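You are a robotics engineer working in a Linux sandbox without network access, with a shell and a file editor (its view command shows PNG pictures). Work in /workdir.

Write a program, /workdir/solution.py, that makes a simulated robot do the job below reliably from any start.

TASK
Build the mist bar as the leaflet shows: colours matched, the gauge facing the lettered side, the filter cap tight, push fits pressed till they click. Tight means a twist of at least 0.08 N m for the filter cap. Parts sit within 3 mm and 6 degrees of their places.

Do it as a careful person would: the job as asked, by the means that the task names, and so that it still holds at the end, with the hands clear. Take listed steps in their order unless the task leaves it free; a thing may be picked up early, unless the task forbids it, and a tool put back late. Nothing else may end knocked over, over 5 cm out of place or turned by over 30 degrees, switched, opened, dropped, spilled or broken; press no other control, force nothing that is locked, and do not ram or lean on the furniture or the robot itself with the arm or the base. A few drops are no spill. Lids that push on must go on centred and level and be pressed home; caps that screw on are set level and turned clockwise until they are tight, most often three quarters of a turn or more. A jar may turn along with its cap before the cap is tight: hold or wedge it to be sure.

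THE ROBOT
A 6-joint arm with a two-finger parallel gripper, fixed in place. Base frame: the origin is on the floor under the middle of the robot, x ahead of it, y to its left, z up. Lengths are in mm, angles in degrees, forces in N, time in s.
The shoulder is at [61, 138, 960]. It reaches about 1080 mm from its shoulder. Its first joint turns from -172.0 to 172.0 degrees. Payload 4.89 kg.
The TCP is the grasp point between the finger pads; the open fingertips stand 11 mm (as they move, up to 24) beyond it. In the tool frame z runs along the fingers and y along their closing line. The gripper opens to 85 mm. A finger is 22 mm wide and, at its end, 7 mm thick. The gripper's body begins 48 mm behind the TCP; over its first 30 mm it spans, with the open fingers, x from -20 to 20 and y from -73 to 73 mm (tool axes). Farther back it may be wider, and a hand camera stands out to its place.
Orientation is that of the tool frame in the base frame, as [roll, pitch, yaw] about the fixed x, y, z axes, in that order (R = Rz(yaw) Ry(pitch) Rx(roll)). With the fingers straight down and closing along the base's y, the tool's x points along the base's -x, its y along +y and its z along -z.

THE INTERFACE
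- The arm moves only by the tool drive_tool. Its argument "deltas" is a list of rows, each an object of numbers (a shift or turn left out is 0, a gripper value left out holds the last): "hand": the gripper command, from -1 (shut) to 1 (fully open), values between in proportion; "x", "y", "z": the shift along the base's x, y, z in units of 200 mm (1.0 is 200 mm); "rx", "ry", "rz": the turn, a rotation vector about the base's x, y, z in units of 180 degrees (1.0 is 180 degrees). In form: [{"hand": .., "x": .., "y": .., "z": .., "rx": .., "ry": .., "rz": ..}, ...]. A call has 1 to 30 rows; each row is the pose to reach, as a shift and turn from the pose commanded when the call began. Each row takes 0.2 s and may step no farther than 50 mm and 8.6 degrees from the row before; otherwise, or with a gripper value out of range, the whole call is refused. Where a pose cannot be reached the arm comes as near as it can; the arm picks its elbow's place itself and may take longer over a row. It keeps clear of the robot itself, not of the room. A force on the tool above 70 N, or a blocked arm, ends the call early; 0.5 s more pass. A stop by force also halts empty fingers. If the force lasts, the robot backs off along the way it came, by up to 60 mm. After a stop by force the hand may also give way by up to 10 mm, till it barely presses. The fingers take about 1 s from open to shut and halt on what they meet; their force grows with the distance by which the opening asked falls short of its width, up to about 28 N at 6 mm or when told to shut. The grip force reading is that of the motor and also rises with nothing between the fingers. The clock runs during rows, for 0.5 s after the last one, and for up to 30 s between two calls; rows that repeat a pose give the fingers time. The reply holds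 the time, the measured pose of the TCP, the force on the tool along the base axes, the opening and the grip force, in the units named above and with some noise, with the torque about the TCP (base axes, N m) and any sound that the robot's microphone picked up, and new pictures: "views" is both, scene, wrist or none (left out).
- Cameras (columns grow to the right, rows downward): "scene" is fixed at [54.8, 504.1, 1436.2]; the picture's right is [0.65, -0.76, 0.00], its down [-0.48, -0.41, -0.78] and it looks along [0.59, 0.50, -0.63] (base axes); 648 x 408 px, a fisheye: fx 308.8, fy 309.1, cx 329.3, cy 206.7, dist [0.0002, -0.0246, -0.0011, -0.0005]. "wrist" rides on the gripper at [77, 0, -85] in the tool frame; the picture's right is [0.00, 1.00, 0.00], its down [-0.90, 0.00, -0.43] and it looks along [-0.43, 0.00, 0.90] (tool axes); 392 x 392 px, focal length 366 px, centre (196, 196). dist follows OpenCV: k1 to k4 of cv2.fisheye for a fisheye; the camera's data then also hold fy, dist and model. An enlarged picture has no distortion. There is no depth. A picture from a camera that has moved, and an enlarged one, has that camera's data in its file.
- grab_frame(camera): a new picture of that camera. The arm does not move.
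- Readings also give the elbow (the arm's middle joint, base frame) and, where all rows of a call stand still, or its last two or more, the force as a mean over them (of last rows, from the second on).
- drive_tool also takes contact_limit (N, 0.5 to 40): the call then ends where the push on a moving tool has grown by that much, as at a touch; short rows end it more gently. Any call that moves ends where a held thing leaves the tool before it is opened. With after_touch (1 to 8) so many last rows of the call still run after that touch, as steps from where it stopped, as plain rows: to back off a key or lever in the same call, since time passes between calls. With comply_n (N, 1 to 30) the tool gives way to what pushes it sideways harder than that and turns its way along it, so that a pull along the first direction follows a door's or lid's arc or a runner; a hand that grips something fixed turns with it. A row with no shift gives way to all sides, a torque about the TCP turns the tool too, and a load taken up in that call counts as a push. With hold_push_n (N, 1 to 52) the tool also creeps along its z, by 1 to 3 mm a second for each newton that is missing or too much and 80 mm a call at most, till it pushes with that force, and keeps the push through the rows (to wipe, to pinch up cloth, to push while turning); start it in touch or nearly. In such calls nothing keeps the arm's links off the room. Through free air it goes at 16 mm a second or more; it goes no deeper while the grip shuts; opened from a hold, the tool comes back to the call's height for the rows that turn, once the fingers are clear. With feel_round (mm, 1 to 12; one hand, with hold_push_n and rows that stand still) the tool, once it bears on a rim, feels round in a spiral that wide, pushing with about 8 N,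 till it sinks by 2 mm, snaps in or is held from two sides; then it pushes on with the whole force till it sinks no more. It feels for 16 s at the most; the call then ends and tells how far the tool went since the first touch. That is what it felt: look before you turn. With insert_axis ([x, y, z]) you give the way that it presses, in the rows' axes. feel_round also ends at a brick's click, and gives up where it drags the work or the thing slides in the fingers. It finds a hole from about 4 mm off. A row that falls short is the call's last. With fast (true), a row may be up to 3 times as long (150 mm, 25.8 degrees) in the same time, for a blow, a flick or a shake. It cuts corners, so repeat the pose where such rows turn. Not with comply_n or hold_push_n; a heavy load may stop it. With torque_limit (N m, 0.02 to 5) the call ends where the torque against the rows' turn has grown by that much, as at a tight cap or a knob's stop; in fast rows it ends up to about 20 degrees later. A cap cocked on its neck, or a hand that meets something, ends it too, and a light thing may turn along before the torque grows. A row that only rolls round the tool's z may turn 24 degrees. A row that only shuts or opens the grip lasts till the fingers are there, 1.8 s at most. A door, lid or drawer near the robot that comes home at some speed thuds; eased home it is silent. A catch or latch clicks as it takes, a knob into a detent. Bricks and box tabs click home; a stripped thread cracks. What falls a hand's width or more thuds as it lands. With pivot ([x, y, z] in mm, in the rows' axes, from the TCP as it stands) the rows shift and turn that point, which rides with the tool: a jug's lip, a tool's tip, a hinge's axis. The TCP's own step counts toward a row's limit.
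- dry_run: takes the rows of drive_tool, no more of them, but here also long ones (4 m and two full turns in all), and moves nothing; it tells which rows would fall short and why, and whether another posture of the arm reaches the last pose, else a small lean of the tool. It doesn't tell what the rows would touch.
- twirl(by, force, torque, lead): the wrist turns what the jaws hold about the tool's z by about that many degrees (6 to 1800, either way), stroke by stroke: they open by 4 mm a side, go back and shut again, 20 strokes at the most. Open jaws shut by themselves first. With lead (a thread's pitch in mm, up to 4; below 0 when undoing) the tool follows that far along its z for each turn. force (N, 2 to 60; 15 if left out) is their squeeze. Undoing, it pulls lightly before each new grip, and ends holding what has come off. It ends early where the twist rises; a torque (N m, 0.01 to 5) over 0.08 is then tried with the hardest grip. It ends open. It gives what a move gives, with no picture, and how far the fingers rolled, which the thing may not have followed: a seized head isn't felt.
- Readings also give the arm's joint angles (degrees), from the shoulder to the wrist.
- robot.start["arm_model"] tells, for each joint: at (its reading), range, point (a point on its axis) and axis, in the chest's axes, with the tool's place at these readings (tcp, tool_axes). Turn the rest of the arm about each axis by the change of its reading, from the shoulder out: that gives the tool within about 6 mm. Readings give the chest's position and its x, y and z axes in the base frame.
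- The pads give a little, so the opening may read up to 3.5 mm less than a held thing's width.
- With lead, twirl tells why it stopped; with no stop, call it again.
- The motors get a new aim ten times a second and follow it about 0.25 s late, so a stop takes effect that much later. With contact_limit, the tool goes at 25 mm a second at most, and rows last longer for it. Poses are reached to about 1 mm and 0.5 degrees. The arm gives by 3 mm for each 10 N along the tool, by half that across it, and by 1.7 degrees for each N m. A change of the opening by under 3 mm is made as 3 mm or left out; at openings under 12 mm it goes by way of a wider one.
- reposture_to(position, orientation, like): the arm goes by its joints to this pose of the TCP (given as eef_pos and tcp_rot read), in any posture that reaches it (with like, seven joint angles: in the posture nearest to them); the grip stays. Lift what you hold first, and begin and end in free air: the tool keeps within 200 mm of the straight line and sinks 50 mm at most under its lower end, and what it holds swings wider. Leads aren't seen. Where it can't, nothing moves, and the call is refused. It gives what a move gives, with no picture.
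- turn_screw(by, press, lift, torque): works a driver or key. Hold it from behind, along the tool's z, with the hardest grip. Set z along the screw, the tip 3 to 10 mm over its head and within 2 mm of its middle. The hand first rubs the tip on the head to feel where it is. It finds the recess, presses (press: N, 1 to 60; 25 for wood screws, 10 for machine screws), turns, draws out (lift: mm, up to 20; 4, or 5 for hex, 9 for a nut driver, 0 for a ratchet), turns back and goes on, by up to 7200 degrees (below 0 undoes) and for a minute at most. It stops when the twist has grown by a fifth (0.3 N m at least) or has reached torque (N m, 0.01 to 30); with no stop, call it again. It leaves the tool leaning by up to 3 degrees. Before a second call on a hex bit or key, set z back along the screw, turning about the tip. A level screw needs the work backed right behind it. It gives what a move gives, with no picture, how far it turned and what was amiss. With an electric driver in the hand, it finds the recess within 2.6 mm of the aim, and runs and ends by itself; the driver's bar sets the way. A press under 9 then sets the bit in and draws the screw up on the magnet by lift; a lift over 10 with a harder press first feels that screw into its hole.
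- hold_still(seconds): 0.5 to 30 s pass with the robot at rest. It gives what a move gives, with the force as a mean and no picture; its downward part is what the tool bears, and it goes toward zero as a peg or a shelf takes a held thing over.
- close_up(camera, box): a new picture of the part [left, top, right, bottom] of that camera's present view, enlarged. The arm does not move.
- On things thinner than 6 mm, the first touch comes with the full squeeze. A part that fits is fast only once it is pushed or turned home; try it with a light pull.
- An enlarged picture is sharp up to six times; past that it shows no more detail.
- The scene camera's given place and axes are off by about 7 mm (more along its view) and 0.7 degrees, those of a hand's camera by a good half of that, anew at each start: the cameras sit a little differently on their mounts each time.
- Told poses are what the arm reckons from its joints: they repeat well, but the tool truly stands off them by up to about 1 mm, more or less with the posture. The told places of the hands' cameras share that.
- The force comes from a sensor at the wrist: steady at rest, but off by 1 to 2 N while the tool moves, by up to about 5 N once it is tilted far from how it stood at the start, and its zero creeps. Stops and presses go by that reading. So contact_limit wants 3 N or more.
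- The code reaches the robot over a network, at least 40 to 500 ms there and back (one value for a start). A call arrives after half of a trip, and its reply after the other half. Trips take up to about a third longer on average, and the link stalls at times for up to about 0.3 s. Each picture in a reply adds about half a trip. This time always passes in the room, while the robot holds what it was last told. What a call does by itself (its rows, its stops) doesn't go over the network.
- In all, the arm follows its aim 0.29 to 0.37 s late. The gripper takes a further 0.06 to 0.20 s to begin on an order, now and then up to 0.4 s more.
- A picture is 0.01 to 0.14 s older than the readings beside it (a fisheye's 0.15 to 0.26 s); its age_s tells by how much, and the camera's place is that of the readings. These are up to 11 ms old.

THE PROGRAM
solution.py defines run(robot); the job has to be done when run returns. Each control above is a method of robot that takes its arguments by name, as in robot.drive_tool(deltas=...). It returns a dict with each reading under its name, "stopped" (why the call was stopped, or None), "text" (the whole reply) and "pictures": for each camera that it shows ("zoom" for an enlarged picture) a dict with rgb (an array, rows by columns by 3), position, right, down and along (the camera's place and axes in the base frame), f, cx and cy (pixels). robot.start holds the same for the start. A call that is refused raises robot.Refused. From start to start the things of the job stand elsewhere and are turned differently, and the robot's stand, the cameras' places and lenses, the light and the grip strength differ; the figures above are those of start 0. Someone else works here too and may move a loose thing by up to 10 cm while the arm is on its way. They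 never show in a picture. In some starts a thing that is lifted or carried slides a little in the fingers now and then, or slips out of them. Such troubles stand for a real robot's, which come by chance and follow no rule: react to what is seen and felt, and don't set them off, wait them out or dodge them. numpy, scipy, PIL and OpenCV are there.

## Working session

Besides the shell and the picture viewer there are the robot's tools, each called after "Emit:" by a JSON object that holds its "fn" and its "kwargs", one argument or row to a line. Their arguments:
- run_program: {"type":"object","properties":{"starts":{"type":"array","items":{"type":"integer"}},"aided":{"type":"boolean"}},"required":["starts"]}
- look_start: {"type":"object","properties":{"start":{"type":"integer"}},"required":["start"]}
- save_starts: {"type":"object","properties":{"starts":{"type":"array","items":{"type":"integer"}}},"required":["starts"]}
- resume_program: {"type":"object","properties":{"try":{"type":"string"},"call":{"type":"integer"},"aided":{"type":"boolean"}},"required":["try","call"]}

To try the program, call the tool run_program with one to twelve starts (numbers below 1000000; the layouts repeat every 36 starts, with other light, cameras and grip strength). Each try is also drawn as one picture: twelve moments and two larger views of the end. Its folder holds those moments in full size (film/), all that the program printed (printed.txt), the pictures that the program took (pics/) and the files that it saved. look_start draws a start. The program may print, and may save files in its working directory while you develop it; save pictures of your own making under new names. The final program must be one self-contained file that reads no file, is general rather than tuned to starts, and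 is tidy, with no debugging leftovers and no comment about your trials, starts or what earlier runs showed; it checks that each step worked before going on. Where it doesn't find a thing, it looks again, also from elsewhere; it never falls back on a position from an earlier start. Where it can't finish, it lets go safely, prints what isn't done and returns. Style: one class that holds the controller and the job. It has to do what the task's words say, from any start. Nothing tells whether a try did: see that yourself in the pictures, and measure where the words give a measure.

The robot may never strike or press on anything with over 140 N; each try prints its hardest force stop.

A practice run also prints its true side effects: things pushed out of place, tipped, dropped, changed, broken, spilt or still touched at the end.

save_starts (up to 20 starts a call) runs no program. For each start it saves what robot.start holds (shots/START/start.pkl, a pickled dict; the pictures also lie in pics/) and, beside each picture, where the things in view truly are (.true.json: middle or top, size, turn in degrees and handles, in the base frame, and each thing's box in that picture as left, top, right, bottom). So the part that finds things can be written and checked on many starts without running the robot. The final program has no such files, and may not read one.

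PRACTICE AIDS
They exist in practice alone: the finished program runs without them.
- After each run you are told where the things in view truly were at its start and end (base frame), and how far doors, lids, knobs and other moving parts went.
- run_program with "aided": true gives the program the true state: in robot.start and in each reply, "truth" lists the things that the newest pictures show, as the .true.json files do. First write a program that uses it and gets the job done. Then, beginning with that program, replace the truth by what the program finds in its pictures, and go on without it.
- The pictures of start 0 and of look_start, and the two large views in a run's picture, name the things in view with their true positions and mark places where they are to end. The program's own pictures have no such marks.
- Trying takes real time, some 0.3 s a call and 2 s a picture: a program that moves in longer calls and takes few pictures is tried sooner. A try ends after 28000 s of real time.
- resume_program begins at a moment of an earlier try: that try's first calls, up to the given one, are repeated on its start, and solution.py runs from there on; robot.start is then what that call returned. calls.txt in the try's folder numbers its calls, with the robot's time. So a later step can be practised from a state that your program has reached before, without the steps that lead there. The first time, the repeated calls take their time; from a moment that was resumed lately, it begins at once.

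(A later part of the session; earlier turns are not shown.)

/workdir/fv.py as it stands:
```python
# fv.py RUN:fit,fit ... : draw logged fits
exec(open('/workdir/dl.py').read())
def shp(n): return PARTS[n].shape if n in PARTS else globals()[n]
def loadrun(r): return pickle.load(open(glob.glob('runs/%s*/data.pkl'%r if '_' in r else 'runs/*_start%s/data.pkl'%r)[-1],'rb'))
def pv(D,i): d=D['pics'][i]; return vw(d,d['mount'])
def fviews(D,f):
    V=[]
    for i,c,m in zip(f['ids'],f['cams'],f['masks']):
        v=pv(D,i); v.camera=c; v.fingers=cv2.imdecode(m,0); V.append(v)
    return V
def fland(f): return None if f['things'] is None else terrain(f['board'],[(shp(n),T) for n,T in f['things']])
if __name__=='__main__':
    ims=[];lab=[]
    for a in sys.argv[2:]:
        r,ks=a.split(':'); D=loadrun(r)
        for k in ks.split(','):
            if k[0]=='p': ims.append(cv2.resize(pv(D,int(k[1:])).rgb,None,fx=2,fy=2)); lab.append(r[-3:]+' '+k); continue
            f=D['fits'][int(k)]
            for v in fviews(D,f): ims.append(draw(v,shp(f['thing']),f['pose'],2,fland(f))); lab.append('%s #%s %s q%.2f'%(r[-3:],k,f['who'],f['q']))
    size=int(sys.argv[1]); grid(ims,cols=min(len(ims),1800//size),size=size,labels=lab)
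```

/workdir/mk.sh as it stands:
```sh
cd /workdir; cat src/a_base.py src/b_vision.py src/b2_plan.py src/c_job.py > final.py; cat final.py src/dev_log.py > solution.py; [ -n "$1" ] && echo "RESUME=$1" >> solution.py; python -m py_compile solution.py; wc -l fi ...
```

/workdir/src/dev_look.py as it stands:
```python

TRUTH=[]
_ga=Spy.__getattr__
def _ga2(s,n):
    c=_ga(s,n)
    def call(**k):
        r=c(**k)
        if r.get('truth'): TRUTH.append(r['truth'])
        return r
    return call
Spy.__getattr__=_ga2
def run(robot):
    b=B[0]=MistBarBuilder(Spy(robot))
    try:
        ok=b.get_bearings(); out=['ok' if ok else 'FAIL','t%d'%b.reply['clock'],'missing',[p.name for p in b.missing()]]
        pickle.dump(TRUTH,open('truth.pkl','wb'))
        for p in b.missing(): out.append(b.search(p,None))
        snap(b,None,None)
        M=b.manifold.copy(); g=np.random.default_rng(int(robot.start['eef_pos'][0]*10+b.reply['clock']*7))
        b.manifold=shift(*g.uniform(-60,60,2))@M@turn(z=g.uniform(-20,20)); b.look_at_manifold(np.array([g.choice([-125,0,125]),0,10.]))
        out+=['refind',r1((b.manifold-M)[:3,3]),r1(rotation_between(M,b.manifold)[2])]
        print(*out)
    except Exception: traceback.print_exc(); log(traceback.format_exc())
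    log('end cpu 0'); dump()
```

```bash
cd /workdir && sed -n 1180,1541p final.py; cat src/dev_log.py
```

```text
    def search(self, part, near):
        """Looks for a part round the place where it was last, then all over the bench and on the manifold."""
        ends = apply(self.manifold, np.array([(-70, 0, 0), (70, 0, 0)]))
        rounds = [[] if near is None else [near], self.stations(4), ends, self.stations(5), self.stations(3)]
        for self.misses, points in enumerate(rounds):
            if points is ends and self.search_top(part):
                break
            views = self.look_over(points)
            if views:
                self.take_stock(views, on_manifold=points is ends)
            if part.name in self.loose:
                break
        self.misses = 0
        return part.name in self.loose

    def track_manifold(self, views):
        """Corrects the manifold's pose from the views.  False if it isn't about where it was."""
        start = raised(self.manifold, self.board[2, 3] + MANIFOLD_HEIGHT - self.manifold[2, 3])
        found = fit(views, MANIFOLD_TOP, start, (1.5, 1.5, 0.15, 0.01, 0.01, 0.7), (4, 3, 2, 1.5, 1, 0.7), self.land())
        if found.quality > 0.4:
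            self.manifold = found.pose
        return found.quality > 0.4

    def find_manifold(self):
        """Finds the manifold anew after it has been moved."""
        before = self.manifold
        for slant in (10, 30):
            for view in self.look_over([before[:3, 3]], slant):
                rough = spot_manifold(view, [before[2, 3]]).pose
                self.manifold = fit([view], MANIFOLD_TOP, rough, (4, 4, 0.1, 0.01, 0.01, 3), (6, 4, 3, 2)).pose
                if self.track_manifold([view] + self.look_over([self.manifold[:3, 3]], 30, 300)):
                    return True
                self.manifold = before
        return False

    def look_at_manifold(self, point):
        """Close views of a point given in the manifold's frame, wherever the manifold now is."""
        views = self.look_closely(apply(self.manifold, point), 75)
        if not self.track_manifold(views) and self.find_manifold():
            views = self.look_closely(apply(self.manifold, point), 75)
        return views

    # ------------------------------------------------------------ handling

    def plan(self, part, mishaps):
        """The part's next move.  After mishaps the choice of grasp is varied."""
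        return plan_move(part, self.loose[part.name], self.manifold @ part.seat, self.board, self.things([part.name]),
                         self.sockets, lambda count: self.dice.uniform(0, 0.7 * mishaps, count))

    def clear_of(self, thing, T, tool, margin):
        """The tool pose, raised till the hand is above the thing."""
        lowest = apply(tool, hand_points(self.opening))[:, 2].min()
        return raised(tool, max(apply(T, thing.points)[:, 2].max() + margin - lowest, 20))

    def has_room(self, tool):
        return reachable(tool) and headroom(self.land(), 'exact', tool, hand_points(self.held.width)) > -1

    def force(self):
        return np.array(self.reply['contact_force']) - self.zero

    def tare(self):
        self.drive([self.tool()] * 3)
        self.zero = np.array(self.reply['contact_force'])

    def lower(self, goal, tries=1):
        """Goes down to the goal or to a touch, and tells how far above the goal it ended."""
        for _ in range(tries):
            before = self.tool()[2, 3]
            if self.move(goal, 5, contact_limit=4) or not goal[2, 3] + 1 < self.tool()[2, 3] < before - 1.5:
                break
        return self.tool()[2, 3] - goal[2, 3]

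    def holding(self):
        return self.reply['finger_gap'] > 4 and 'left the tool' not in (self.reply['stopped'] or '')

    def let_go(self, opening):
        """Opens the fingers and draws them up clear of the part.  Tells where the part was last."""
        thing, T = self.held.shape, self.tool() @ self.held.pose
        self.held = None
        self.set_opening(opening)
        self.move(self.clear_of(thing, T, self.tool(), 12), 12)
        return apply(T, thing.centre)

    def pick(self, part, plan, standard):
        """Checks from close above that the part is still there, grips it and lifts it, unless it is stuck."""
        T, self.opening = self.loose[part.name], plan.start.opening
        goal = plan.start.pose @ plan.grasp.pose
        self.travel(self.clear_of(part.shape, T, goal, 10))
        centre = apply(T, part.shape.centre)
        view = self.picture(centre, part.shape.radius + 15)
        del self.loose[part.name]
        found = fit([view], part.shape, T, (2, 2, 0.1, 0.1, 0.1, 5), (4, 3, 2, 1.5, 1, 0.7), self.land())
        if found.quality < standard or length(apply(found.pose, part.shape.centre) - centre) > 6:
            return False
        goal = found.pose @ inverse(T) @ goal
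        self.move(self.clear_of(part.shape, found.pose, goal, 8))
        short = self.lower(goal, 3)
        if self.reply['stopped']:
            self.move(raised(self.tool(), 1.0))
        self.held = Record(shape=part.shape, width=plan.grasp.width,
                           pose=inverse(self.tool()) @ goal @ inverse(plan.grasp.pose))
        if short < 2.5:
            self.set_opening(0)
            if -4.5 < self.reply['finger_gap'] - plan.grasp.width < 3:
                lifted = raised(self.tool(), 32)
                if any(self.holding() and self.move(lifted, 5, contact_limit=limit) for limit in (4, 7)):
                    return True
                if self.holding():
                    self.lower(goal)
                    self.loose[part.name] = found.pose
        self.let_go(plan.start.opening)
        return False

    def measure_held(self):
        """Corrects the part's pose in the fingers where it has slid or swung.  False if no pose fits the picture."""
        tool, thing, known = self.tool(), self.held.shape, self.held.pose
        view = self.picture(apply(tool @ known, thing.centre), thing.radius + 14)
        view.camera = inverse(tool) @ view.camera
        pads = shift(z=fingertip(self.held.width) - 8)
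        leeway, reaches = (1.5, 0.5, 1.5, 1, 3, 1), (4, 3, 2, 1.5, 1, 0.7, 0.5)
        fits = [fit([view], thing, known, (0.3, 0.5, 0.3, 1, 0.5, 1), reaches[3:]),
                fit([view], thing, known, leeway, reaches)]
        fits += [fit([view], thing, shift(x, 0, z) @ pads @ turn(y=swung) @ inverse(pads) @ known, leeway, reaches[2:])
                 for x, z, swung in SLIDES]
        merits = [found.quality - min(0.035 * length((found.pose - known)[:3, 3]), 0.13) for found in fits]
        if max(merits) > 0.4:
            self.held.pose = fits[np.argmax(merits)].pose
        return max(merits) > 0.4

    def aim(self, part, place, beyond):
        """Carries the part over its place on the manifold and measures both.  Gives the tool pose that joins them.

        The camera judges depth least well, so the aim can be set `beyond` the place by so much.
        """
        mouth = part.entry - part.short
        for _ in range(3):
            self.travel(raised(self.manifold @ place @ inverse(self.held.pose), mouth + 12))
            if not (self.holding() and self.measure_held()):
                return None
            if not self.track_manifold([self.wide_view()]) and self.find_manifold():
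                continue
            goal = self.manifold @ place @ inverse(self.held.pose)
            goal[:3, 3] += beyond * unit(np.cross(goal[:3, 1], UP))
            if not self.has_room(goal):
                return None
            if length(rotation_between(self.tool(), goal)) < 6 and length((self.tool() - goal)[:2, 3]) < 6:
                self.move(raised(goal, mouth + 3), 6)
                return goal if self.holding() else None
        return None

    def nudge(self, down):
        """One short step down, giving way to what pushes sideways."""
        side = np.clip(0.1 * self.force()[:2], -0.8, 0.8)
        self.drive([shift(*side, -down) @ self.tool()] * 3)

    def ease_in(self, goal, push):
        """Steps down till the goal is reached, the push is, or a click is heard.  Tells how far is left."""
        for _ in range(24):
            left = self.tool()[2, 3] - goal[2, 3]
            if self.clicked or left < 0.3 or self.force()[2] > push or not self.holding():
                break
            self.nudge(min(left + 0.3, 2.0))
        return left

    def ease_off(self):
        for _ in range(6):
            if self.force()[2] > 3:
                self.nudge(-0.3 * self.force()[2])

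    def insert(self, part, goal, press):
        """Feels the part into its seat, and with `press` pushes it till it clicks.  False if that fails."""
        self.tare()
        self.clicked = False
        self.lower(goal)
        left = self.ease_in(goal, 8 if press else 6)
        if ENTERED < left < part.entry - part.short + 4 and self.holding() and not self.clicked:
            self.drive([self.tool()] * 2, hold_push_n=10 if press else 6, feel_round=4, insert_axis=[0, 0, -1])
            left = self.ease_in(goal, 16 if press else 6)
        if press and left < ENTERED:
            self.ease_in(raised(goal, -5), 34)
        self.ease_off()
        return self.clicked if press else left < 3

    def fit_in(self, part, plan):
        """Puts the held part into its place on the manifold.  If it won't go, it is drawn out and aimed anew."""
        place = inverse(self.manifold) @ plan.end.pose
        for beyond in (0, 1.3, -1.3):
            goal = self.aim(part, place, beyond)
            if goal is None:
                break
            if self.insert(part, goal if plan.final else raised(goal, 2.5), plan.final and part.joint == 'push'):
                return True
            if not (self.holding() and self.move(raised(self.tool(), part.entry + 5), 5, contact_limit=8)):
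                return self.holding()
        return False

    def lay_down(self, place, grasp):
        """Sets the held part down at a place on the bench.  False if it has slid or left the fingers on the way."""
        self.travel(raised(place @ grasp.pose, 25))
        if not (self.holding() and self.measure_held()):
            return False
        goal = place @ inverse(self.held.pose)
        goal = goal if self.has_room(goal) else place @ grasp.pose
        self.move(raised(goal, 18), 6)
        self.lower(raised(goal, -3), 2)
        return self.holding()

    def set_aside(self):
        """Lowers the held part onto a free place of the board, as flat as the hand allows."""
        land, thing = self.land(), self.held.shape
        spot = free_spots(land, self.tool()[:3, 3])[0]
        tools = np.array([turn(z=yaw) @ turn(y=lean) @ DOWN for yaw in range(0, 360, 30) for lean in range(-50, 51, 5)])
        centres = apply(tools @ self.held.pose, thing.centre[None])[:, 0]
        heights = centres[:, 2] - apply(tools @ self.held.pose, thing.points[::5])[..., 2].min(1)
        tools[:, :3, 3] = spot + heights[:, None] * UP - centres
        hand = hand_points(min(self.held.width + 16, FULL_GAP))[::3]
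        cramped = np.maximum(2 - np.minimum(headroom(land, 'near', tools, hand), arm_headroom(land, tools)), 0)
        cost = (heights + 3 * cramped + angle(tools[:, :3, 2], -UP) / 10 + 1000 * ~reachable(tools)
                + abs(np.nan_to_num(arm(tools)[0][:, 5])) / 60)
        goal = tools[cost.argmin()]
        self.travel(raised(goal, 35 + cramped[cost.argmin()]))
        if self.holding():
            self.lower(raised(goal, -15), 3)

    def tighten(self):
        """Takes the cap from straight above and turns it till the twist rises."""
        top = self.manifold @ shift(FILTER_X, 0, 13 + fingertip(36))
        tools = np.array([top @ turn(z=spin) @ DOWN for spin in range(0, 360, 15)])
        tools = tools[reachable(tools)]
        if not len(tools):
            return False
        goal, self.opening = tools[abs(arm(tools)[0][:, 5]).argmin()], 52.0
        self.travel(raised(goal, 35))
        tight = False
        if self.lower(goal, 3) < 3:
            self.set_opening(0)
            tight = self.reply['finger_gap'] > 30 and any(
                'rose to the torque' in self.note(self.robot.twirl(by=720, force=20, torque=0.2, lead=2))['text']
                for _ in range(5))
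        self.set_opening(56)
        self.move(raised(self.tool(), 40), 12)
        return tight

    def straighten(self, part, T):
        """Squeezes a part that leans on its seat between the flat pads, along its lean, and presses it down."""
        seats = lookalikes(part, self.manifold @ part.seat)
        tools = (seats[:, None] @ np.array([grasp.pose for grasp in part.grasps])).reshape(-1, 4, 4)
        within = terrain(self.board, self.things() + [(part.shape, T)])
        cost, openings = hand_cost(tools, part.grasps[0].width, self.land(), within)
        cost += np.resize([grasp.cost for grasp in part.grasps], len(cost)) - 30 * abs(tools[:, :2, 1] @ unit(T[:2, 2]))
        if np.isinf(cost.min()):
            return
        goal, opening = tools[cost.argmin()], openings[cost.argmin()]
        self.opening = opening
        self.travel(self.clear_of(part.shape, T, goal, 10))
        self.tare()
        if self.lower(goal, 3) < 2.5:
            self.set_opening(0)
            for _ in range(3):
                self.nudge(2.0)
            self.ease_off()
            self.set_opening(opening)
        self.move(self.clear_of(part.shape, T, self.tool(), 12), 12)

    def look_at_seat(self, part):
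        """The part's pose, if it is seen on or just over its seat."""
        views, thing = self.look_at_manifold(apply(part.seat, part.shape.centre)), part.shape
        seat, faced = self.manifold @ part.seat, thing is GAUGE
        starts = [raised(seat, z) @ turn(z=spin) for z in (0, 6) for spin in (range(-80, 90, 20) if faced else [0])]
        found = max((fit(views, thing, T, (1.5, 1.5, 3, 3, 3, 8), (4, 3, 2, 1.5, 1, 0.7), self.land()) for T in starts),
                    key=lambda found: found.quality)
        miss = apply(found.pose, thing.centre) - apply(seat, thing.centre)
        if found.quality < 0.35 or length(miss[:2]) > 3.5 or miss[2] < -2.5:
            return None
        return face_forward(found.pose, views, self.board) if faced else found.pose

    def confirm(self, part, fast):
        """Checks that the part sits right.  If it is at its seat, but not fast or askew, it counts as loose."""
        self.loose.pop(part.name, None)
        T = self.look_at_seat(part)
        for _ in range(3):
            if fast and part.rocks and T is not None and angle(T[:3, 2], UP) > 2.5:
                self.straighten(part, T)
                T = self.look_at_seat(part)
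        if T is None:
            return False
        seat, centre = self.manifold @ part.seat, part.shape.centre
        askew = length(rotation_between(seat, T)) if part.shape is GAUGE else angle(T[:3, 2], UP)
        if fast and askew < 5 and length(apply(T, centre) - apply(seat, centre)) < 3:
            self.mounted.append(part.name)
        else:
            self.loose[part.name] = T
        return part.name in self.mounted

    # ------------------------------------------------------------ the job

    def secure(self):
        """Moves round parts that lie on the very edge of the board, from where they could roll off the bench."""
        for part in PARTS.values():
            T = self.loose.get(part.name)
            if T is not None and part.step < 360 and abs(T[2, 2]) < 0.2:
                last = apply(T, part.shape.centre)
                plan = -2 < (BOARD_HALF - abs(apply(inverse(self.board), last)[:2])).min() < 4 and self.plan(part, 0)
                if plan and self.pick(part, plan, 0.5):
                    self.set_aside()
                    last = self.let_go(plan.grasp.width + 16)
                if part.name not in self.loose:
                    self.search(part, last)

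    def carry(self, part, plan):
        """Takes the held part to the plan's end, or else sets it aside.  Tells if it got there and where it is."""
        arrived = self.fit_in(part, plan) if plan.on_manifold else self.lay_down(plan.end.pose, plan.grasp)
        if arrived and not plan.final:
            self.loose[part.name] = plan.end.pose
        elif not arrived and self.holding():
            self.set_aside()
        return arrived, self.let_go(plan.end.opening if arrived else plan.grasp.width + 16)

    def add(self, part):
        """Brings one part to its seat and makes it fast; after a mishap it looks for the part and tries again."""
        last, mishaps, self.clicked = None, 0, False
        for _ in range(14):
            lost = part.name not in self.loose
            if lost and not self.search(part, last):
                return False
            last, plan = apply(self.loose[part.name], part.shape.centre), self.plan(part, mishaps)
            if plan is None:
                del self.loose[part.name]
            if plan and self.pick(part, plan, 0.3 if lost else 0.5):
                placed, last = self.carry(part, plan)
                if placed and not plan.final:
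                    continue
            else:
                placed = part.name in self.loose
            if length((last - apply(self.manifold, part.seat[:3, 3]))[:2]) < 40:
                fast = part.joint == 'drop' or placed and (self.tighten() if part.joint == 'screw' else self.clicked)
                if self.confirm(part, fast):
                    return True
            mishaps += 1
        return False

    def withdraw(self):
        """Sets down what may still be held and takes the hand away from the work."""
        if self.held is not None:
            self.set_aside()
            self.let_go(self.held.width + 16)
        self.move(raised(self.tool(), 100))

    def build(self):
        try:
            if self.get_bearings():
                self.secure()
                all(self.add(part) for part in PARTS.values())
        except self.robot.Refused as refusal:
            print('The robot refused:', refusal)
        self.withdraw()
        left = [name for name in PARTS if name not in self.mounted]
        print('Not done: ' + ', '.join(left) if left else 'The mist bar is built.')


def run(robot):
    MistBarBuilder(robot).build()


import pickle, time, traceback, sys
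LOG=open('log.txt','w'); FITS=[]; B=[None]; PICS=[]; HELD=[]
def log(*a): print('%6.1f'%B[0].reply['clock'],*a,file=LOG,flush=True)
def r1(v,n=1): return np.round(np.asarray(v,float),n).tolist()
def desc(T): return r1(np.r_[T[:3,3],np.degrees(np.arctan2(T[1,0],T[0,0])),angle(T[:3,2],UP)])
def shapename(s):
    return next((n for n,p in PARTS.items() if p.shape is s),None) or next(n for n,v in globals().items() if v is s)
_mv=make_view
def make_view(picture,mount,gap):
    v=_mv(picture,mount,gap); d={k:x for k,x in picture.items() if k!='rgb'}; d['png']=cv2.imencode('.png',np.asarray(picture['rgb']))[1]; d['gap']=gap; d['tag']=B[0].reply['clock']; d['mount']=mount
    v.id=len(PICS); PICS.append(d); return v
_fit=fit
def fit(views,thing,start,leeway,reaches,land=None,mount=None):
    f=_fit(views,thing,start,leeway,reaches,land,mount); fr=sys._getframe(1); who=fr.f_code.co_name
    while who.startswith('<'): fr=fr.f_back; who=fr.f_code.co_name
    if who=='look_at_seat': who='seen_at_seat'
    if who=='measure_held': HELD.append((f,start))
    if who not in ('recognise','search_top') and not (who=='measure_held' and len(HELD)>1):
        FITS.append(dict(who=who,ids=[v.id for v in views],cams=[v.camera.copy() for v in views],masks=[cv2.imencode('.png',v.fingers)[1] for v in views],thing=shapename(thing),start=start,pose=f.pose,q=f.quality,leeway=leeway,reaches=reaches,clock=B[0].reply['clock'],things=[(shapename(s),T) for s,T in B[0].things()] if land is not None else None,board=B[0].board))
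        log('  fit#%d'%(len(FITS)-1),who,shapename(thing),'q%.2f'%f.quality,'shown %d'%f.shown,'d',r1(apply(f.pose,thing.centre)-apply(start,thing.centre)),'rot',r1(rotation_between(start,f.pose)))
    return f
_rec=recognise
def recognise(views,part,point,bench,land,things):
    f=_rec(views,part,point,bench,land,things)
    log('  rec',part.name,'q%.2f c%.2f m%d'%(f.quality,f.cover,f.merit),r1(apply(f.pose,part.shape.centre)),'tilt %d'%angle(f.pose[:3,2],UP),'pics',[v.id for v in views]); return f
class Spy:
    def __init__(s,r): s.r=r; s.start=r.start; s.Refused=r.Refused; s.n=0
    def __getattr__(s,n):
        def call(**k):
            s.n+=1; reply=getattr(s.r,n)(**k); t=reply['text']
            odd=[l for l in t.splitlines() if l.startswith(('heard','stopped')) or 'out of reach' in l or 'felt' in l or 'rolled' in l]
            if odd or 'feel_round' in k: log('    call',s.n,n,'|'.join(odd)[:300] if 'feel_round' not in k else t[-400:].replace('\n','|'),'F',r1(reply['contact_force']),'gap',reply['finger_gap'])
            return reply
        return call
def wrap(name,show=lambda s,a,r:r):
    f=getattr(MistBarBuilder,name)
    def g(s,*a,**k):
        r=f(s,*a,**k)
        try: log('[%d]'%s.robot.n,name,*[x.name for x in a if hasattr(x,'name')],show(s,a,r))
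        except Exception as e: log(name,'logerr',e)
        return r
    setattr(MistBarBuilder,name,g)
def showplan(s,a,p):
    if p is None: return None
    tl=[angle((e.pose@p.grasp.pose)[:3,2],-UP) for e in (p.start,p.end)]
    return 'tilt %d>%d w%.0f cost%.1f/%.1f open %d,%d %s'%(*tl,p.grasp.width,p.grasp.cost,p.cost,p.start.opening,p.end.opening,'final' if p.final else 'port' if p.on_manifold else 'halt %s'%desc(p.end.pose))
STATES={}
def snap(s,a,r):
    STATES[s.robot.n]={k:(dict(v) if isinstance(v,dict) else list(v) if isinstance(v,list) else v) for k,v in vars(s).items() if k in('opening','mount','board','bench','manifold','loose','mounted','sockets')}
    dump(); return r
def dump(): pickle.dump(dict(pics=PICS,fits=FITS,states=STATES),open('data.pkl','wb'))
for n in ('search_top','find_bench','search','pick','tighten','confirm','straighten','find_manifold','insert','fit_in','lay_down'): wrap(n)
wrap('add',snap); wrap('get_bearings',lambda s,a,r:(snap(s,a,r),[p.name for p in s.missing()]))
wrap('calibrate',lambda s,a,r:(r,desc(s.manifold),r1(s.mount[:3,3]),r1(rotation_between(np.eye(4),s.mount),2)))
wrap('plan',showplan); wrap('lower',lambda s,a,r:(r1(r),'F',r1(s.force()),'gap',s.reply['finger_gap']))
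wrap('nudge',lambda s,a,r:('z',r1(s.reply['eef_pos']),'F',r1(s.force())))
wrap('ease_in',lambda s,a,r:r1(r)); wrap('carry',lambda s,a,r:(r[0],'left at',r1(apply(inverse(s.manifold),r[1]))))
wrap('look_at_seat',lambda s,a,r:None if r is None else 'lean %.1f'%angle(r[:3,2],UP)); wrap('has_room'); wrap('set_aside',lambda s,a,r:r1(s.reply['eef_pos'])+r1(s.reply['tcp_rot'])); wrap('secure',snap)
def showheld(s,a,r):
    K=HELD[0][1]; T=s.held.pose; q=[round(f.quality,2) for f,_ in HELD]; FITS[-1]['pose']=T; k=[i for i,(f,_) in enumerate(HELD) if f.pose is T]; HELD.clear()
    return r,'#%d'%(len(FITS)-1),'q0 %.2f'%q[0],'best',k,[q[i] for i in k] or max(q),'tip',r1((T-K)[:3,3]),'rot',r1(rotation_between(K,T))
wrap('measure_held',showheld); wrap('carry',snap)
def run(robot):
    b=B[0]=MistBarBuilder(Spy(robot)); t0=time.process_time()
    try:
        if RESUME:
            b.robot.start=dict(robot.start,pictures={'wrist':dict(f=RESUME[2],cx=196,cy=196,rgb=np.zeros((392,392,3)))})
            vars(b).update(pickle.load(open(RESUME[0],'rb'))['states'][RESUME[1]]); b.robot.n=RESUME[1]
            b.get_bearings=lambda:True; _add=b.add; b.add=lambda p: p.name in b.mounted or _add(p)
        b.build()
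        if not RESUME:
            out=[]
            for n in [n for n in b.mounted if 'nozzle' in n]:
                b.mounted.remove(n); T=b.look_at_seat(PARTS[n]); b.mounted.append(n); out.append(None if T is None else r1(angle(T[:3,2],UP)))
            print('final leans',out)
    except Exception: traceback.print_exc(); log(traceback.format_exc())
    log('end cpu %.0f'%(time.process_time()-t0)); dump()
RESUME=None
```

```bash
cd /workdir && sh mk.sh && cat src/dev_look.py >> solution.py && python -m py_compile solution.py; ls runs | tail -5; cat st.py; cat t37.py | head -40
```

```text
1541 final.py
028_start3035
028_start3036
028_start3039
028_start3040
028_start3041
# st.py RUNPREFIX : statistics of a batch
import sys,glob,re,numpy as np,collections
Q=collections.defaultdict(list); SN=collections.defaultdict(list)
for f in sorted(glob.glob('runs/%s_*/log.txt'%sys.argv[1])):
    L=open(f).read().splitlines(); ev=[]; t=None; part=None; fmax=0; cnt=collections.Counter()
    for l in L:
        w=l.split()
        m=re.search(r'\] plan (.*?) (tilt|None)',l)
        if m: part=m.group(1); tl=l.split('tilt ')[-1].split(' cost')[0]; cnt['plan']+=1; sp=part.split()[0][0]+part.split()[-1][:3]
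        m=re.search(r'fit#(\d+) (\w+) .* q([\d.]+) shown (\d+) d (\[.*?\]) rot (\[.*?\])',l)
        if m:
            k,who,q,d,r=int(m.group(1)),m.group(2),float(m.group(3)),np.array(eval(m.group(5))),np.array(eval(m.group(6)))
            if who=='measure_held' and w[0]==t: continue
            t=w[0]; Q[who].append(q)
            if who=='pick' and q<0.7: ev.append('pick#%d %s q%.2f'%(k,sp,q))
        m=re.search(r"measure_held \((\w+|np.\w+), '#(\d+)', 'q0 ([\d.]+)', 'best', (\[.*?\]), (.*?), 'tip', (\[.*?\]), 'rot', (\[.*?\])",l)
        if m:
            tip,rot=np.array(eval(m[6])),np.array(eval(m[7]))
            if 'False' in m[1] or np.linalg.norm(tip)>2.5: ev.append('held#%s %s %s q%s>%s d%.1f r%.0f%s'%(m[2],sp,tl,m[3],re.sub('np.float64|[\\[\\]()]','',m[5]),np.linalg.norm(tip),abs(rot).max(),' DOUBT'*('False' in m[1])))
        if '] set_aside' in l: ev.append(w[0]+' ASIDE '+sp)
        if 'nudge' in l: fmax=max(fmax,eval(l.split("'F', ")[1][:-1])[2])
        if '] insert' in l: SN[part.split()[-1]].append(round(fmax)); fmax=0
        if 'went since' in l: ev.append('feel '+sp)
        if 'left the tool' in l: ev.append('SLIP@%s %s'%(w[0],sp))
        if 'thud' in l: ev.append('thud@'+w[0])
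        if 'out of reach' in l: ev.append('reach@'+w[0])
        if re.search(r'\] (search|straighten|find_manifold|has_room False)',l) or re.search(r'\] (insert|pick|lay_down|tighten|seen_at_seat|confirm).* False',l): ev.append(w[0]+' '+w[2]+' '+w[-1])
    print(f[9:18].strip('/'),L[-1].split()[0],L[-1].split()[-1],'plans',cnt['plan'],'|','; '.join(ev[:int(sys.argv[2]) if len(sys.argv)>2 else 12]))
for k,v in Q.items(): print(k,np.percentile(v,[0,5,15,50,95]).round(2))
for k,v in SN.items(): print(k,sorted(v))
exec(open('/workdir/fv.py').read().split("if __name__")[0])
for r in sys.argv[1:]:
    D=loadrun(r); k=[k for k,f in enumerate(D['fits']) if f['who']=='calibrate'][0]; f=D['fits'][k]; M0=D['fits'][k-1]['pose']
    V=[pv(D,i) for i in f['ids']]
    rough,mount=sight_rings(V,M0); print(r,'rough',desc(rough),mount[:3,3].round(1),rotation_between(np.eye(4),mount).round(2))
    for n in range(4):
        g=fit(V,RING_ROW,rough,(3,3,3,0.01,0.01,2),(5,4,3,2,1,1,0.7),mount=mount); rough,mount=g.pose,g.mount
        print('   q%.2f'%g.quality,desc(rough),mount[:3,3].round(1),rotation_between(np.eye(4),mount).round(2))
```

Emit:
{"fn": "run_program", "kwargs": {
  "starts": [3030,3031,3024,3039,252,239,255,266,3036,3041],
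  "aided": true
}}

```text
start 3030: the program ran to its end; ended at 331 s after 102 calls; force stops 0; side effects: none; picture: runs/029_start3030/film.png
truly, at the start (base frame, mm): mist bar manifold middle [583.0, 423.0, 760.0], turned -45.0 degrees; filter cartridge middle [470.0, 587.0, 754.0], turned -158.0 degrees; riser pipe middle [806.0, 232.0, 739.0], turned -143.0 degrees; mist nozzle middle [636.0, 126.0, 729.0], turned -131.0 degrees; riser pipe middle [762.0, 206.0, 763.0], turned -45.0 degrees; mist nozzle middle [848.0, 292.0, 742.0], turned 115.0 degrees; riser pipe middle [805.0, 163.0, 769.0], turned -45.0 degrees; mist nozzle middle [785.0, 122.0, 742.0], turned 111.0 degrees; filter cap middle [596.0, 568.0, 747.0], turned 54.0 degrees; valve wheel middle [521.0, 352.0, 743.0], turned -82.0 degrees; pressure gauge middle [373.0, 428.0, 741.0], turned 110.0 degrees
truly, at the end (base frame, mm): mist bar manifold middle [583.0, 423.0, 760.0], turned -45.0 degrees; filter cartridge middle [470.0, 587.0, 754.0], turned -158.0 degrees; riser pipe middle [806.0, 232.0, 739.0], turned -143.0 degrees; mist nozzle middle [636.0, 126.0, 729.0], turned -131.0 degrees; riser pipe middle [762.0, 206.0, 763.0], turned -45.0 degrees; mist nozzle middle [848.0, 292.0, 742.0], turned 115.0 degrees; riser pipe middle [805.0, 163.0, 769.0], turned -45.0 degrees; mist nozzle middle [785.0, 122.0, 742.0], turned 111.0 degrees; filter cap middle [596.0, 568.0, 747.0], turned 54.0 degrees; valve wheel middle [521.0, 352.0, 743.0], turned -82.0 degrees; pressure gauge middle [373.0, 428.0, 741.0], turned 110.0 degrees; mist bar board middle [594.0, 426.0, 732.0], turned -45.0 degrees
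ok t291 missing [] refind [0.4, -0.1, -0.6] 0.0

start 3031: the program ran to its end; ended at 403 s after 117 calls; force stops 0; side effects: none; picture: runs/029_start3031/film.png
truly, at the start (base frame, mm): mist bar manifold middle [635.0, 621.0, 760.0], turned -44.0 degrees; filter cartridge middle [524.0, 486.0, 728.0], turned 136.0 degrees; riser pipe middle [870.0, 398.0, 739.0], turned -162.0 degrees; mist nozzle middle [597.0, 380.0, 729.0], turned 152.0 degrees; riser pipe middle [818.0, 407.0, 763.0], turned -44.0 degrees; mist nozzle middle [753.0, 297.0, 741.0], turned -86.0 degrees; riser pipe middle [861.0, 365.0, 769.0], turned -44.0 degrees; mist nozzle middle [484.0, 505.0, 729.0], turned 167.0 degrees; filter cap middle [388.0, 826.0, 747.0], turned -113.0 degrees; valve wheel middle [695.0, 700.0, 743.0], turned -105.0 degrees; pressure gauge middle [532.0, 810.0, 741.0], turned 82.0 degrees
truly, at the end (base frame, mm): mist bar manifold middle [635.0, 621.0, 760.0], turned -44.0 degrees; filter cartridge middle [524.0, 486.0, 728.0], turned 136.0 degrees; riser pipe middle [870.0, 398.0, 739.0], turned -162.0 degrees; mist nozzle middle [597.0, 380.0, 729.0], turned 152.0 degrees; riser pipe middle [818.0, 407.0, 763.0], turned -44.0 degrees; mist nozzle middle [753.0, 297.0, 741.0], turned -86.0 degrees; riser pipe middle [861.0, 365.0, 769.0], turned -44.0 degrees; mist nozzle middle [484.0, 505.0, 729.0], turned 167.0 degrees; filter cap middle [388.0, 826.0, 747.0], turned -113.0 degrees; valve wheel middle [695.0, 700.0, 743.0], turned -105.0 degrees; pressure gauge middle [532.0, 810.0, 741.0], turned 82.0 degrees; mist bar board middle [646.0, 624.0, 732.0], turned -44.0 degrees; mist bar leaflet middle [935.0, 909.0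, 853.0], turned -58.0 degrees
truly, parts that move: saucers drawer slides from 0 (shut) to 270 (open) mm: 0 at the start, 0 to 0 on the way, 0 at the end
ok t362 missing [] refind [-0.2, 0.4, -0.2] 0.0

start 3024: the program ran to its end; ended at 319 s after 102 calls; force stops 0; side effects: none; picture: runs/029_start3024/film.png
truly, at the start (base frame, mm): mist bar manifold middle [592.0, 446.0, 760.0], turned -43.0 degrees; riser pipe middle [790.0, 276.0, 739.0], turned -54.0 degrees; mist nozzle middle [593.0, 320.0, 741.0], turned -97.0 degrees; riser pipe middle [779.0, 235.0, 763.0], turned -43.0 degrees; mist nozzle middle [916.0, 184.0, 729.0], turned -88.0 degrees; riser pipe middle [822.0, 194.0, 769.0], turned -43.0 degrees; mist nozzle middle [656.0, 141.0, 730.0], turned 119.0 degrees; filter cap middle [261.0, 532.0, 742.0], turned 116.0 degrees; valve wheel middle [456.0, 342.0, 738.0], turned 133.0 degrees; pressure gauge middle [302.0, 601.0, 741.0], turned 122.0 degrees; mist bar board middle [603.0, 450.0, 732.0], turned -43.0 degrees
truly, at the end (base frame, mm): mist bar manifold middle [592.0, 446.0, 760.0], turned -43.0 degrees; riser pipe middle [790.0, 276.0, 739.0], turned -54.0 degrees; mist nozzle middle [593.0, 320.0, 741.0], turned -97.0 degrees; riser pipe middle [779.0, 235.0, 763.0], turned -43.0 degrees; mist nozzle middle [916.0, 184.0, 729.0], turned -88.0 degrees; riser pipe middle [822.0, 194.0, 769.0], turned -43.0 degrees; mist nozzle middle [656.0, 141.0, 730.0], turned 119.0 degrees; filter cap middle [261.0, 532.0, 742.0], turned 116.0 degrees; valve wheel middle [456.0, 342.0, 738.0], turned 133.0 degrees; pressure gauge middle [302.0, 601.0, 741.0], turned 122.0 degrees; mist bar board middle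 [603.0, 450.0, 732.0], turned -43.0 degrees
ok t279 missing [] refind [-0.1, 0.1, -0.0] 0.0

start 3039: the program ran to its end; ended at 327 s after 108 calls; force stops 0; side effects: none; picture: runs/029_start3039/film.png
truly, at the start (base frame, mm): mist bar manifold middle [520.0, 505.0, 760.0], turned 138.0 degrees; filter cartridge middle [312.0, 544.0, 754.0], turned 82.0 degrees; riser pipe middle [717.0, 298.0, 763.0], turned -46.0 degrees; mist nozzle middle [366.0, 549.0, 742.0], turned 87.0 degrees; riser pipe middle [759.0, 255.0, 769.0], turned -46.0 degrees; filter cap middle [353.0, 646.0, 747.0], turned 32.0 degrees; valve wheel middle [547.0, 710.0, 743.0], turned -145.0 degrees; pressure gauge middle [224.0, 595.0, 732.0], turned -45.0 degrees
truly, at the end (base frame, mm): mist bar manifold middle [520.0, 505.0, 760.0], turned 138.0 degrees; filter cartridge middle [312.0, 544.0, 754.0], turned 82.0 degrees; riser pipe middle [717.0, 298.0, 763.0], turned -46.0 degrees; mist nozzle middle [366.0, 549.0, 742.0], turned 87.0 degrees; riser pipe middle [759.0, 255.0, 769.0], turned -46.0 degrees; mist nozzle middle [774.0, 418.0, 742.0], turned 175.0 degrees; filter cap middle [353.0, 646.0, 747.0], turned 32.0 degrees; valve wheel middle [547.0, 710.0, 743.0], turned -145.0 degrees; pressure gauge middle [224.0, 595.0, 732.0], turned -45.0 degrees; mist bar board middle [550.0, 519.0, 732.0], turned -46.0 degrees
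ok t290 missing [] refind [-0.2, 0.0, 0.4] -0.1

start 252: the program ran to its end; ended at 318 s after 101 calls; force stops 0; side effects: none; picture: runs/029_start252/film.png
truly, at the start (base frame, mm): mist bar manifold middle [593.0, 446.0, 760.0], turned -43.0 degrees; filter cartridge middle [194.0, 571.0, 728.0], turned -41.0 degrees; riser pipe middle [790.0, 276.0, 739.0], turned -54.0 degrees; mist nozzle middle [593.0, 320.0, 741.0], turned -97.0 degrees; riser pipe middle [779.0, 235.0, 763.0], turned -43.0 degrees; riser pipe middle [823.0, 194.0, 769.0], turned -43.0 degrees; mist nozzle middle [656.0, 141.0, 730.0], turned 119.0 degrees; filter cap middle [261.0, 532.0, 742.0], turned 116.0 degrees; valve wheel middle [456.0, 341.0, 738.0], turned 133.0 degrees; pressure gauge middle [302.0, 601.0, 741.0], turned 122.0 degrees; mist bar board middle [603.0, 449.0, 732.0], turned -43.0 degrees
truly, at the end (base frame, mm): mist bar manifold middle [593.0, 446.0, 760.0], turned -43.0 degrees; filter cartridge middle [194.0, 571.0, 728.0], turned -41.0 degrees; riser pipe middle [790.0, 276.0, 739.0], turned -54.0 degrees; mist nozzle middle [593.0, 320.0, 741.0], turned -97.0 degrees; riser pipe middle [779.0, 235.0, 763.0], turned -43.0 degrees; mist nozzle middle [916.0, 184.0, 729.0], turned -88.0 degrees; riser pipe middle [823.0, 194.0, 769.0], turned -43.0 degrees; mist nozzle middle [656.0, 141.0, 730.0], turned 119.0 degrees; filter cap middle [261.0, 532.0, 742.0], turned 116.0 degrees; valve wheel middle [456.0, 341.0, 738.0], turned 133.0 degrees; pressure gauge middle [302.0, 601.0, 741.0], turned 122.0 degrees; mist bar board middle [603.0, 449.0, 732.0], turned -43.0 degrees
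ok t275 missing [] refind [0.3, 0.0, -0.5] 0.0

start 239: the program ran to its end; ended at 330 s after 103 calls; force stops 0; side effects: none; picture: runs/029_start239/film.png
truly, at the start (base frame, mm): mist bar manifold middle [664.0, 412.0, 760.0], turned -44.0 degrees; filter cartridge middle [616.0, 642.0, 754.0], turned 113.0 degrees; riser pipe middle [841.0, 158.0, 739.0], turned 37.0 degrees; mist nozzle middle [968.0, 165.0, 741.0], turned -75.0 degrees; riser pipe middle [850.0, 201.0, 763.0], turned -44.0 degrees; mist nozzle middle [853.0, 339.0, 741.0], turned 128.0 degrees; riser pipe middle [893.0, 159.0, 769.0], turned -44.0 degrees; mist nozzle middle [642.0, 296.0, 741.0], turned 79.0 degrees; filter cap middle [429.0, 627.0, 747.0], turned 50.0 degrees; valve wheel middle [463.0, 397.0, 743.0], turned -96.0 degrees; pressure gauge middle [612.0, 368.0, 741.0], turned -161.0 degrees; mist bar board middle [675.0, 416.0, 732.0], turned -44.0 degrees
truly, at the end (base frame, mm): mist bar manifold middle [664.0, 412.0, 760.0], turned -44.0 degrees; filter cartridge middle [616.0, 642.0, 754.0], turned 113.0 degrees; riser pipe middle [841.0, 158.0, 739.0], turned 37.0 degrees; mist nozzle middle [968.0, 165.0, 741.0], turned -75.0 degrees; riser pipe middle [850.0, 201.0, 763.0], turned -44.0 degrees; mist nozzle middle [853.0, 339.0, 741.0], turned 128.0 degrees; riser pipe middle [893.0, 159.0, 769.0], turned -44.0 degrees; mist nozzle middle [642.0, 296.0, 741.0], turned 79.0 degrees; filter cap middle [429.0, 627.0, 747.0], turned 50.0 degrees; valve wheel middle [463.0, 397.0, 743.0], turned -96.0 degrees; pressure gauge middle [612.0, 368.0, 741.0], turned -161.0 degrees; mist bar board middle [675.0, 416.0, 732.0], turned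 -44.0 degrees; mist bar leaflet middle [1012.0, 692.0, 853.0], turned -49.0 degrees
truly, parts that move: saucers drawer slides from 0 (shut) to 270 (open) mm: 0 at the start, 0 to 0 on the way, 0 at the end
ok t288 missing [] refind [-0.1, 0.1, -0.7] 0.0

start 255: the program ran to its end; ended at 376 s after 107 calls; force stops 0; side effects: none; picture: runs/029_start255/film.png
truly, at the start (base frame, mm): mist bar manifold middle [627.0, 665.0, 760.0], turned 139.0 degrees; filter cartridge middle [552.0, 556.0, 754.0], turned 152.0 degrees; riser pipe middle [796.0, 397.0, 739.0], turned 113.0 degrees; mist nozzle middle [839.0, 616.0, 741.0], turned 131.0 degrees; riser pipe middle [802.0, 444.0, 763.0], turned -41.0 degrees; mist nozzle middle [727.0, 475.0, 741.0], turned -60.0 degrees; riser pipe middle [847.0, 404.0, 769.0], turned -41.0 degrees; mist nozzle middle [644.0, 474.0, 741.0], turned -9.0 degrees; filter cap middle [434.0, 679.0, 747.0], turned 56.0 degrees; valve wheel middle [672.0, 795.0, 743.0], turned -179.0 degrees; pressure gauge middle [264.0, 809.0, 741.0], turned -40.0 degrees; mist bar board middle [619.0, 651.0, 732.0], turned -41.0 degrees
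truly, at the end (base frame, mm): mist bar manifold middle [627.0, 665.0, 760.0], turned 139.0 degrees; filter cartridge middle [552.0, 556.0, 754.0], turned 152.0 degrees; riser pipe middle [796.0, 397.0, 739.0], turned 113.0 degrees; mist nozzle middle [839.0, 616.0, 741.0], turned 131.0 degrees; riser pipe middle [802.0, 444.0, 763.0], turned -41.0 degrees; mist nozzle middle [727.0, 475.0, 741.0], turned -60.0 degrees; riser pipe middle [847.0, 404.0, 769.0], turned -41.0 degrees; mist nozzle middle [644.0, 474.0, 741.0], turned -9.0 degrees; filter cap middle [434.0, 679.0, 747.0], turned 56.0 degrees; valve wheel middle [672.0, 795.0, 743.0], turned -179.0 degrees; pressure gauge middle [264.0, 809.0, 741.0], turned -40.0 degrees; mist bar board middle [619.0, 651.0, 732.0], turned -41.0 degrees; mist bar leaflet middle [923.0, 921.0, 853.0], turned -53.0 degrees
truly, parts that move: saucers drawer slides from 0 (shut) to 270 (open) mm: 0 at the start, 0 to 0 on the way, 0 at the end
ok t323 missing [] refind [0.1, 0.2, -0.8] 0.0

start 266: the program ran to its end; ended at 335 s after 103 calls; force stops 0; side effects: none; picture: runs/029_start266/film.png
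truly, at the start (base frame, mm): mist bar manifold middle [578.0, 518.0, 760.0], turned -45.0 degrees; filter cartridge middle [259.0, 660.0, 754.0], turned 156.0 degrees; riser pipe middle [713.0, 288.0, 739.0], turned -170.0 degrees; mist nozzle middle [825.0, 341.0, 741.0], turned -102.0 degrees; riser pipe middle [759.0, 301.0, 763.0], turned -45.0 degrees; mist nozzle middle [554.0, 311.0, 729.0], turned 0.0 degrees; riser pipe middle [801.0, 259.0, 769.0], turned -45.0 degrees; mist nozzle middle [749.0, 220.0, 741.0], turned -125.0 degrees; filter cap middle [274.0, 579.0, 735.0], turned 106.0 degrees; valve wheel middle [570.0, 684.0, 743.0], turned 126.0 degrees; pressure gauge middle [357.0, 512.0, 737.0], turned 40.0 degrees
truly, at the end (base frame, mm): mist bar manifold middle [578.0, 518.0, 760.0], turned -45.0 degrees; filter cartridge middle [259.0, 660.0, 754.0], turned 156.0 degrees; riser pipe middle [713.0, 288.0, 739.0], turned -170.0 degrees; mist nozzle middle [825.0, 341.0, 741.0], turned -102.0 degrees; riser pipe middle [759.0, 301.0, 763.0], turned -45.0 degrees; mist nozzle middle [554.0, 311.0, 729.0], turned 0.0 degrees; riser pipe middle [801.0, 259.0, 769.0], turned -45.0 degrees; mist nozzle middle [749.0, 220.0, 741.0], turned -125.0 degrees; filter cap middle [274.0, 579.0, 735.0], turned 106.0 degrees; valve wheel middle [570.0, 684.0, 743.0], turned 126.0 degrees; pressure gauge middle [357.0, 512.0, 737.0], turned 40.0 degrees; mist bar board middle [589.0, 521.0, 732.0], turned -45.0 degrees; mist bar leaflet middle [863.0, 841.0, 853.0], turned -57.0 degrees
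ok t294 missing [] refind [-0.1, 0.0, -0.3] 0.1

start 3036: the program ran to its end; ended at 329 s after 103 calls; force stops 0; side effects: none; picture: runs/029_start3036/film.png
truly, at the start (base frame, mm): mist bar manifold middle [676.0, 533.0, 760.0], turned -52.0 degrees; filter cartridge middle [525.0, 691.0, 754.0], turned -155.0 degrees; riser pipe middle [874.0, 335.0, 739.0], turned 118.0 degrees; mist nozzle middle [563.0, 358.0, 729.0], turned 152.0 degrees; riser pipe middle [847.0, 289.0, 763.0], turned -47.0 degrees; mist nozzle middle [865.0, 432.0, 741.0], turned 180.0 degrees; riser pipe middle [887.0, 245.0, 769.0], turned -47.0 degrees; mist nozzle middle [659.0, 422.0, 741.0], turned 88.0 degrees; filter cap middle [520.0, 753.0, 747.0], turned -172.0 degrees; valve wheel middle [639.0, 736.0, 743.0], turned -82.0 degrees; pressure gauge middle [430.0, 758.0, 741.0], turned -174.0 degrees
truly, at the end (base frame, mm): mist bar manifold middle [676.0, 533.0, 760.0], turned -52.0 degrees; filter cartridge middle [525.0, 691.0, 754.0], turned -155.0 degrees; riser pipe middle [874.0, 335.0, 739.0], turned 118.0 degrees; mist nozzle middle [563.0, 358.0, 729.0], turned 152.0 degrees; riser pipe middle [847.0, 289.0, 763.0], turned -47.0 degrees; mist nozzle middle [865.0, 432.0, 741.0], turned 180.0 degrees; riser pipe middle [887.0, 245.0, 769.0], turned -47.0 degrees; mist nozzle middle [659.0, 422.0, 741.0], turned 88.0 degrees; filter cap middle [520.0, 753.0, 747.0], turned -172.0 degrees; valve wheel middle [639.0, 736.0, 743.0], turned -82.0 degrees; pressure gauge middle [430.0, 758.0, 741.0], turned -174.0 degrees; mist bar board middle [686.0, 515.0, 732.0], turned -47.0 degrees; mist bar leaflet middle [1023.0, 784.0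, 853.0], turned -43.0 degrees
truly, parts that move: saucers drawer slides from 0 (shut) to 270 (open) mm: 0 at the start, 0 to 0 on the way, 0 at the end
ok t288 missing [] refind [-0.3, 0.1, -0.2] 0.0

start 3041: the program ran to its end; ended at 340 s after 106 calls; force stops 0; side effects: none; picture: runs/029_start3041/film.png
truly, at the start (base frame, mm): mist bar manifold middle [576.0, 581.0, 760.0], turned -68.0 degrees; filter cartridge middle [531.0, 383.0, 728.0], turned -44.0 degrees; riser pipe middle [728.0, 361.0, 739.0], turned -139.0 degrees; mist nozzle middle [489.0, 473.0, 741.0], turned -132.0 degrees; riser pipe middle [773.0, 349.0, 763.0], turned -45.0 degrees; mist nozzle middle [596.0, 303.0, 729.0], turned -109.0 degrees; riser pipe middle [815.0, 306.0, 769.0], turned -45.0 degrees; mist nozzle middle [670.0, 397.0, 741.0], turned -18.0 degrees; filter cap middle [414.0, 784.0, 747.0], turned 60.0 degrees; valve wheel middle [858.0, 413.0, 743.0], turned -174.0 degrees; pressure gauge middle [261.0, 675.0, 741.0], turned 141.0 degrees; mist bar board middle [603.0, 568.0, 732.0], turned -45.0 degrees
truly, at the end (base frame, mm): mist bar manifold middle [576.0, 581.0, 760.0], turned -68.0 degrees; filter cartridge middle [531.0, 383.0, 728.0], turned -44.0 degrees; riser pipe middle [728.0, 361.0, 739.0], turned -139.0 degrees; mist nozzle middle [489.0, 473.0, 741.0], turned -132.0 degrees; riser pipe middle [773.0, 349.0, 763.0], turned -45.0 degrees; mist nozzle middle [596.0, 303.0, 729.0], turned -109.0 degrees; riser pipe middle [815.0, 306.0, 769.0], turned -45.0 degrees; mist nozzle middle [670.0, 397.0, 741.0], turned -18.0 degrees; filter cap middle [414.0, 784.0, 747.0], turned 60.0 degrees; valve wheel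 middle [858.0, 413.0, 743.0], turned -174.0 degrees; pressure gauge middle [261.0, 675.0, 741.0], turned 141.0 degrees; mist bar board middle [603.0, 568.0, 732.0], turned -45.0 degrees
truly, parts that move: saucers drawer slides from 0 (shut) to 270 (open) mm: 0 at the start, 0 to 0 on the way, 0 at the end
ok t298 missing [] refind [-0.0, -0.1, 0.1] 0.0
```

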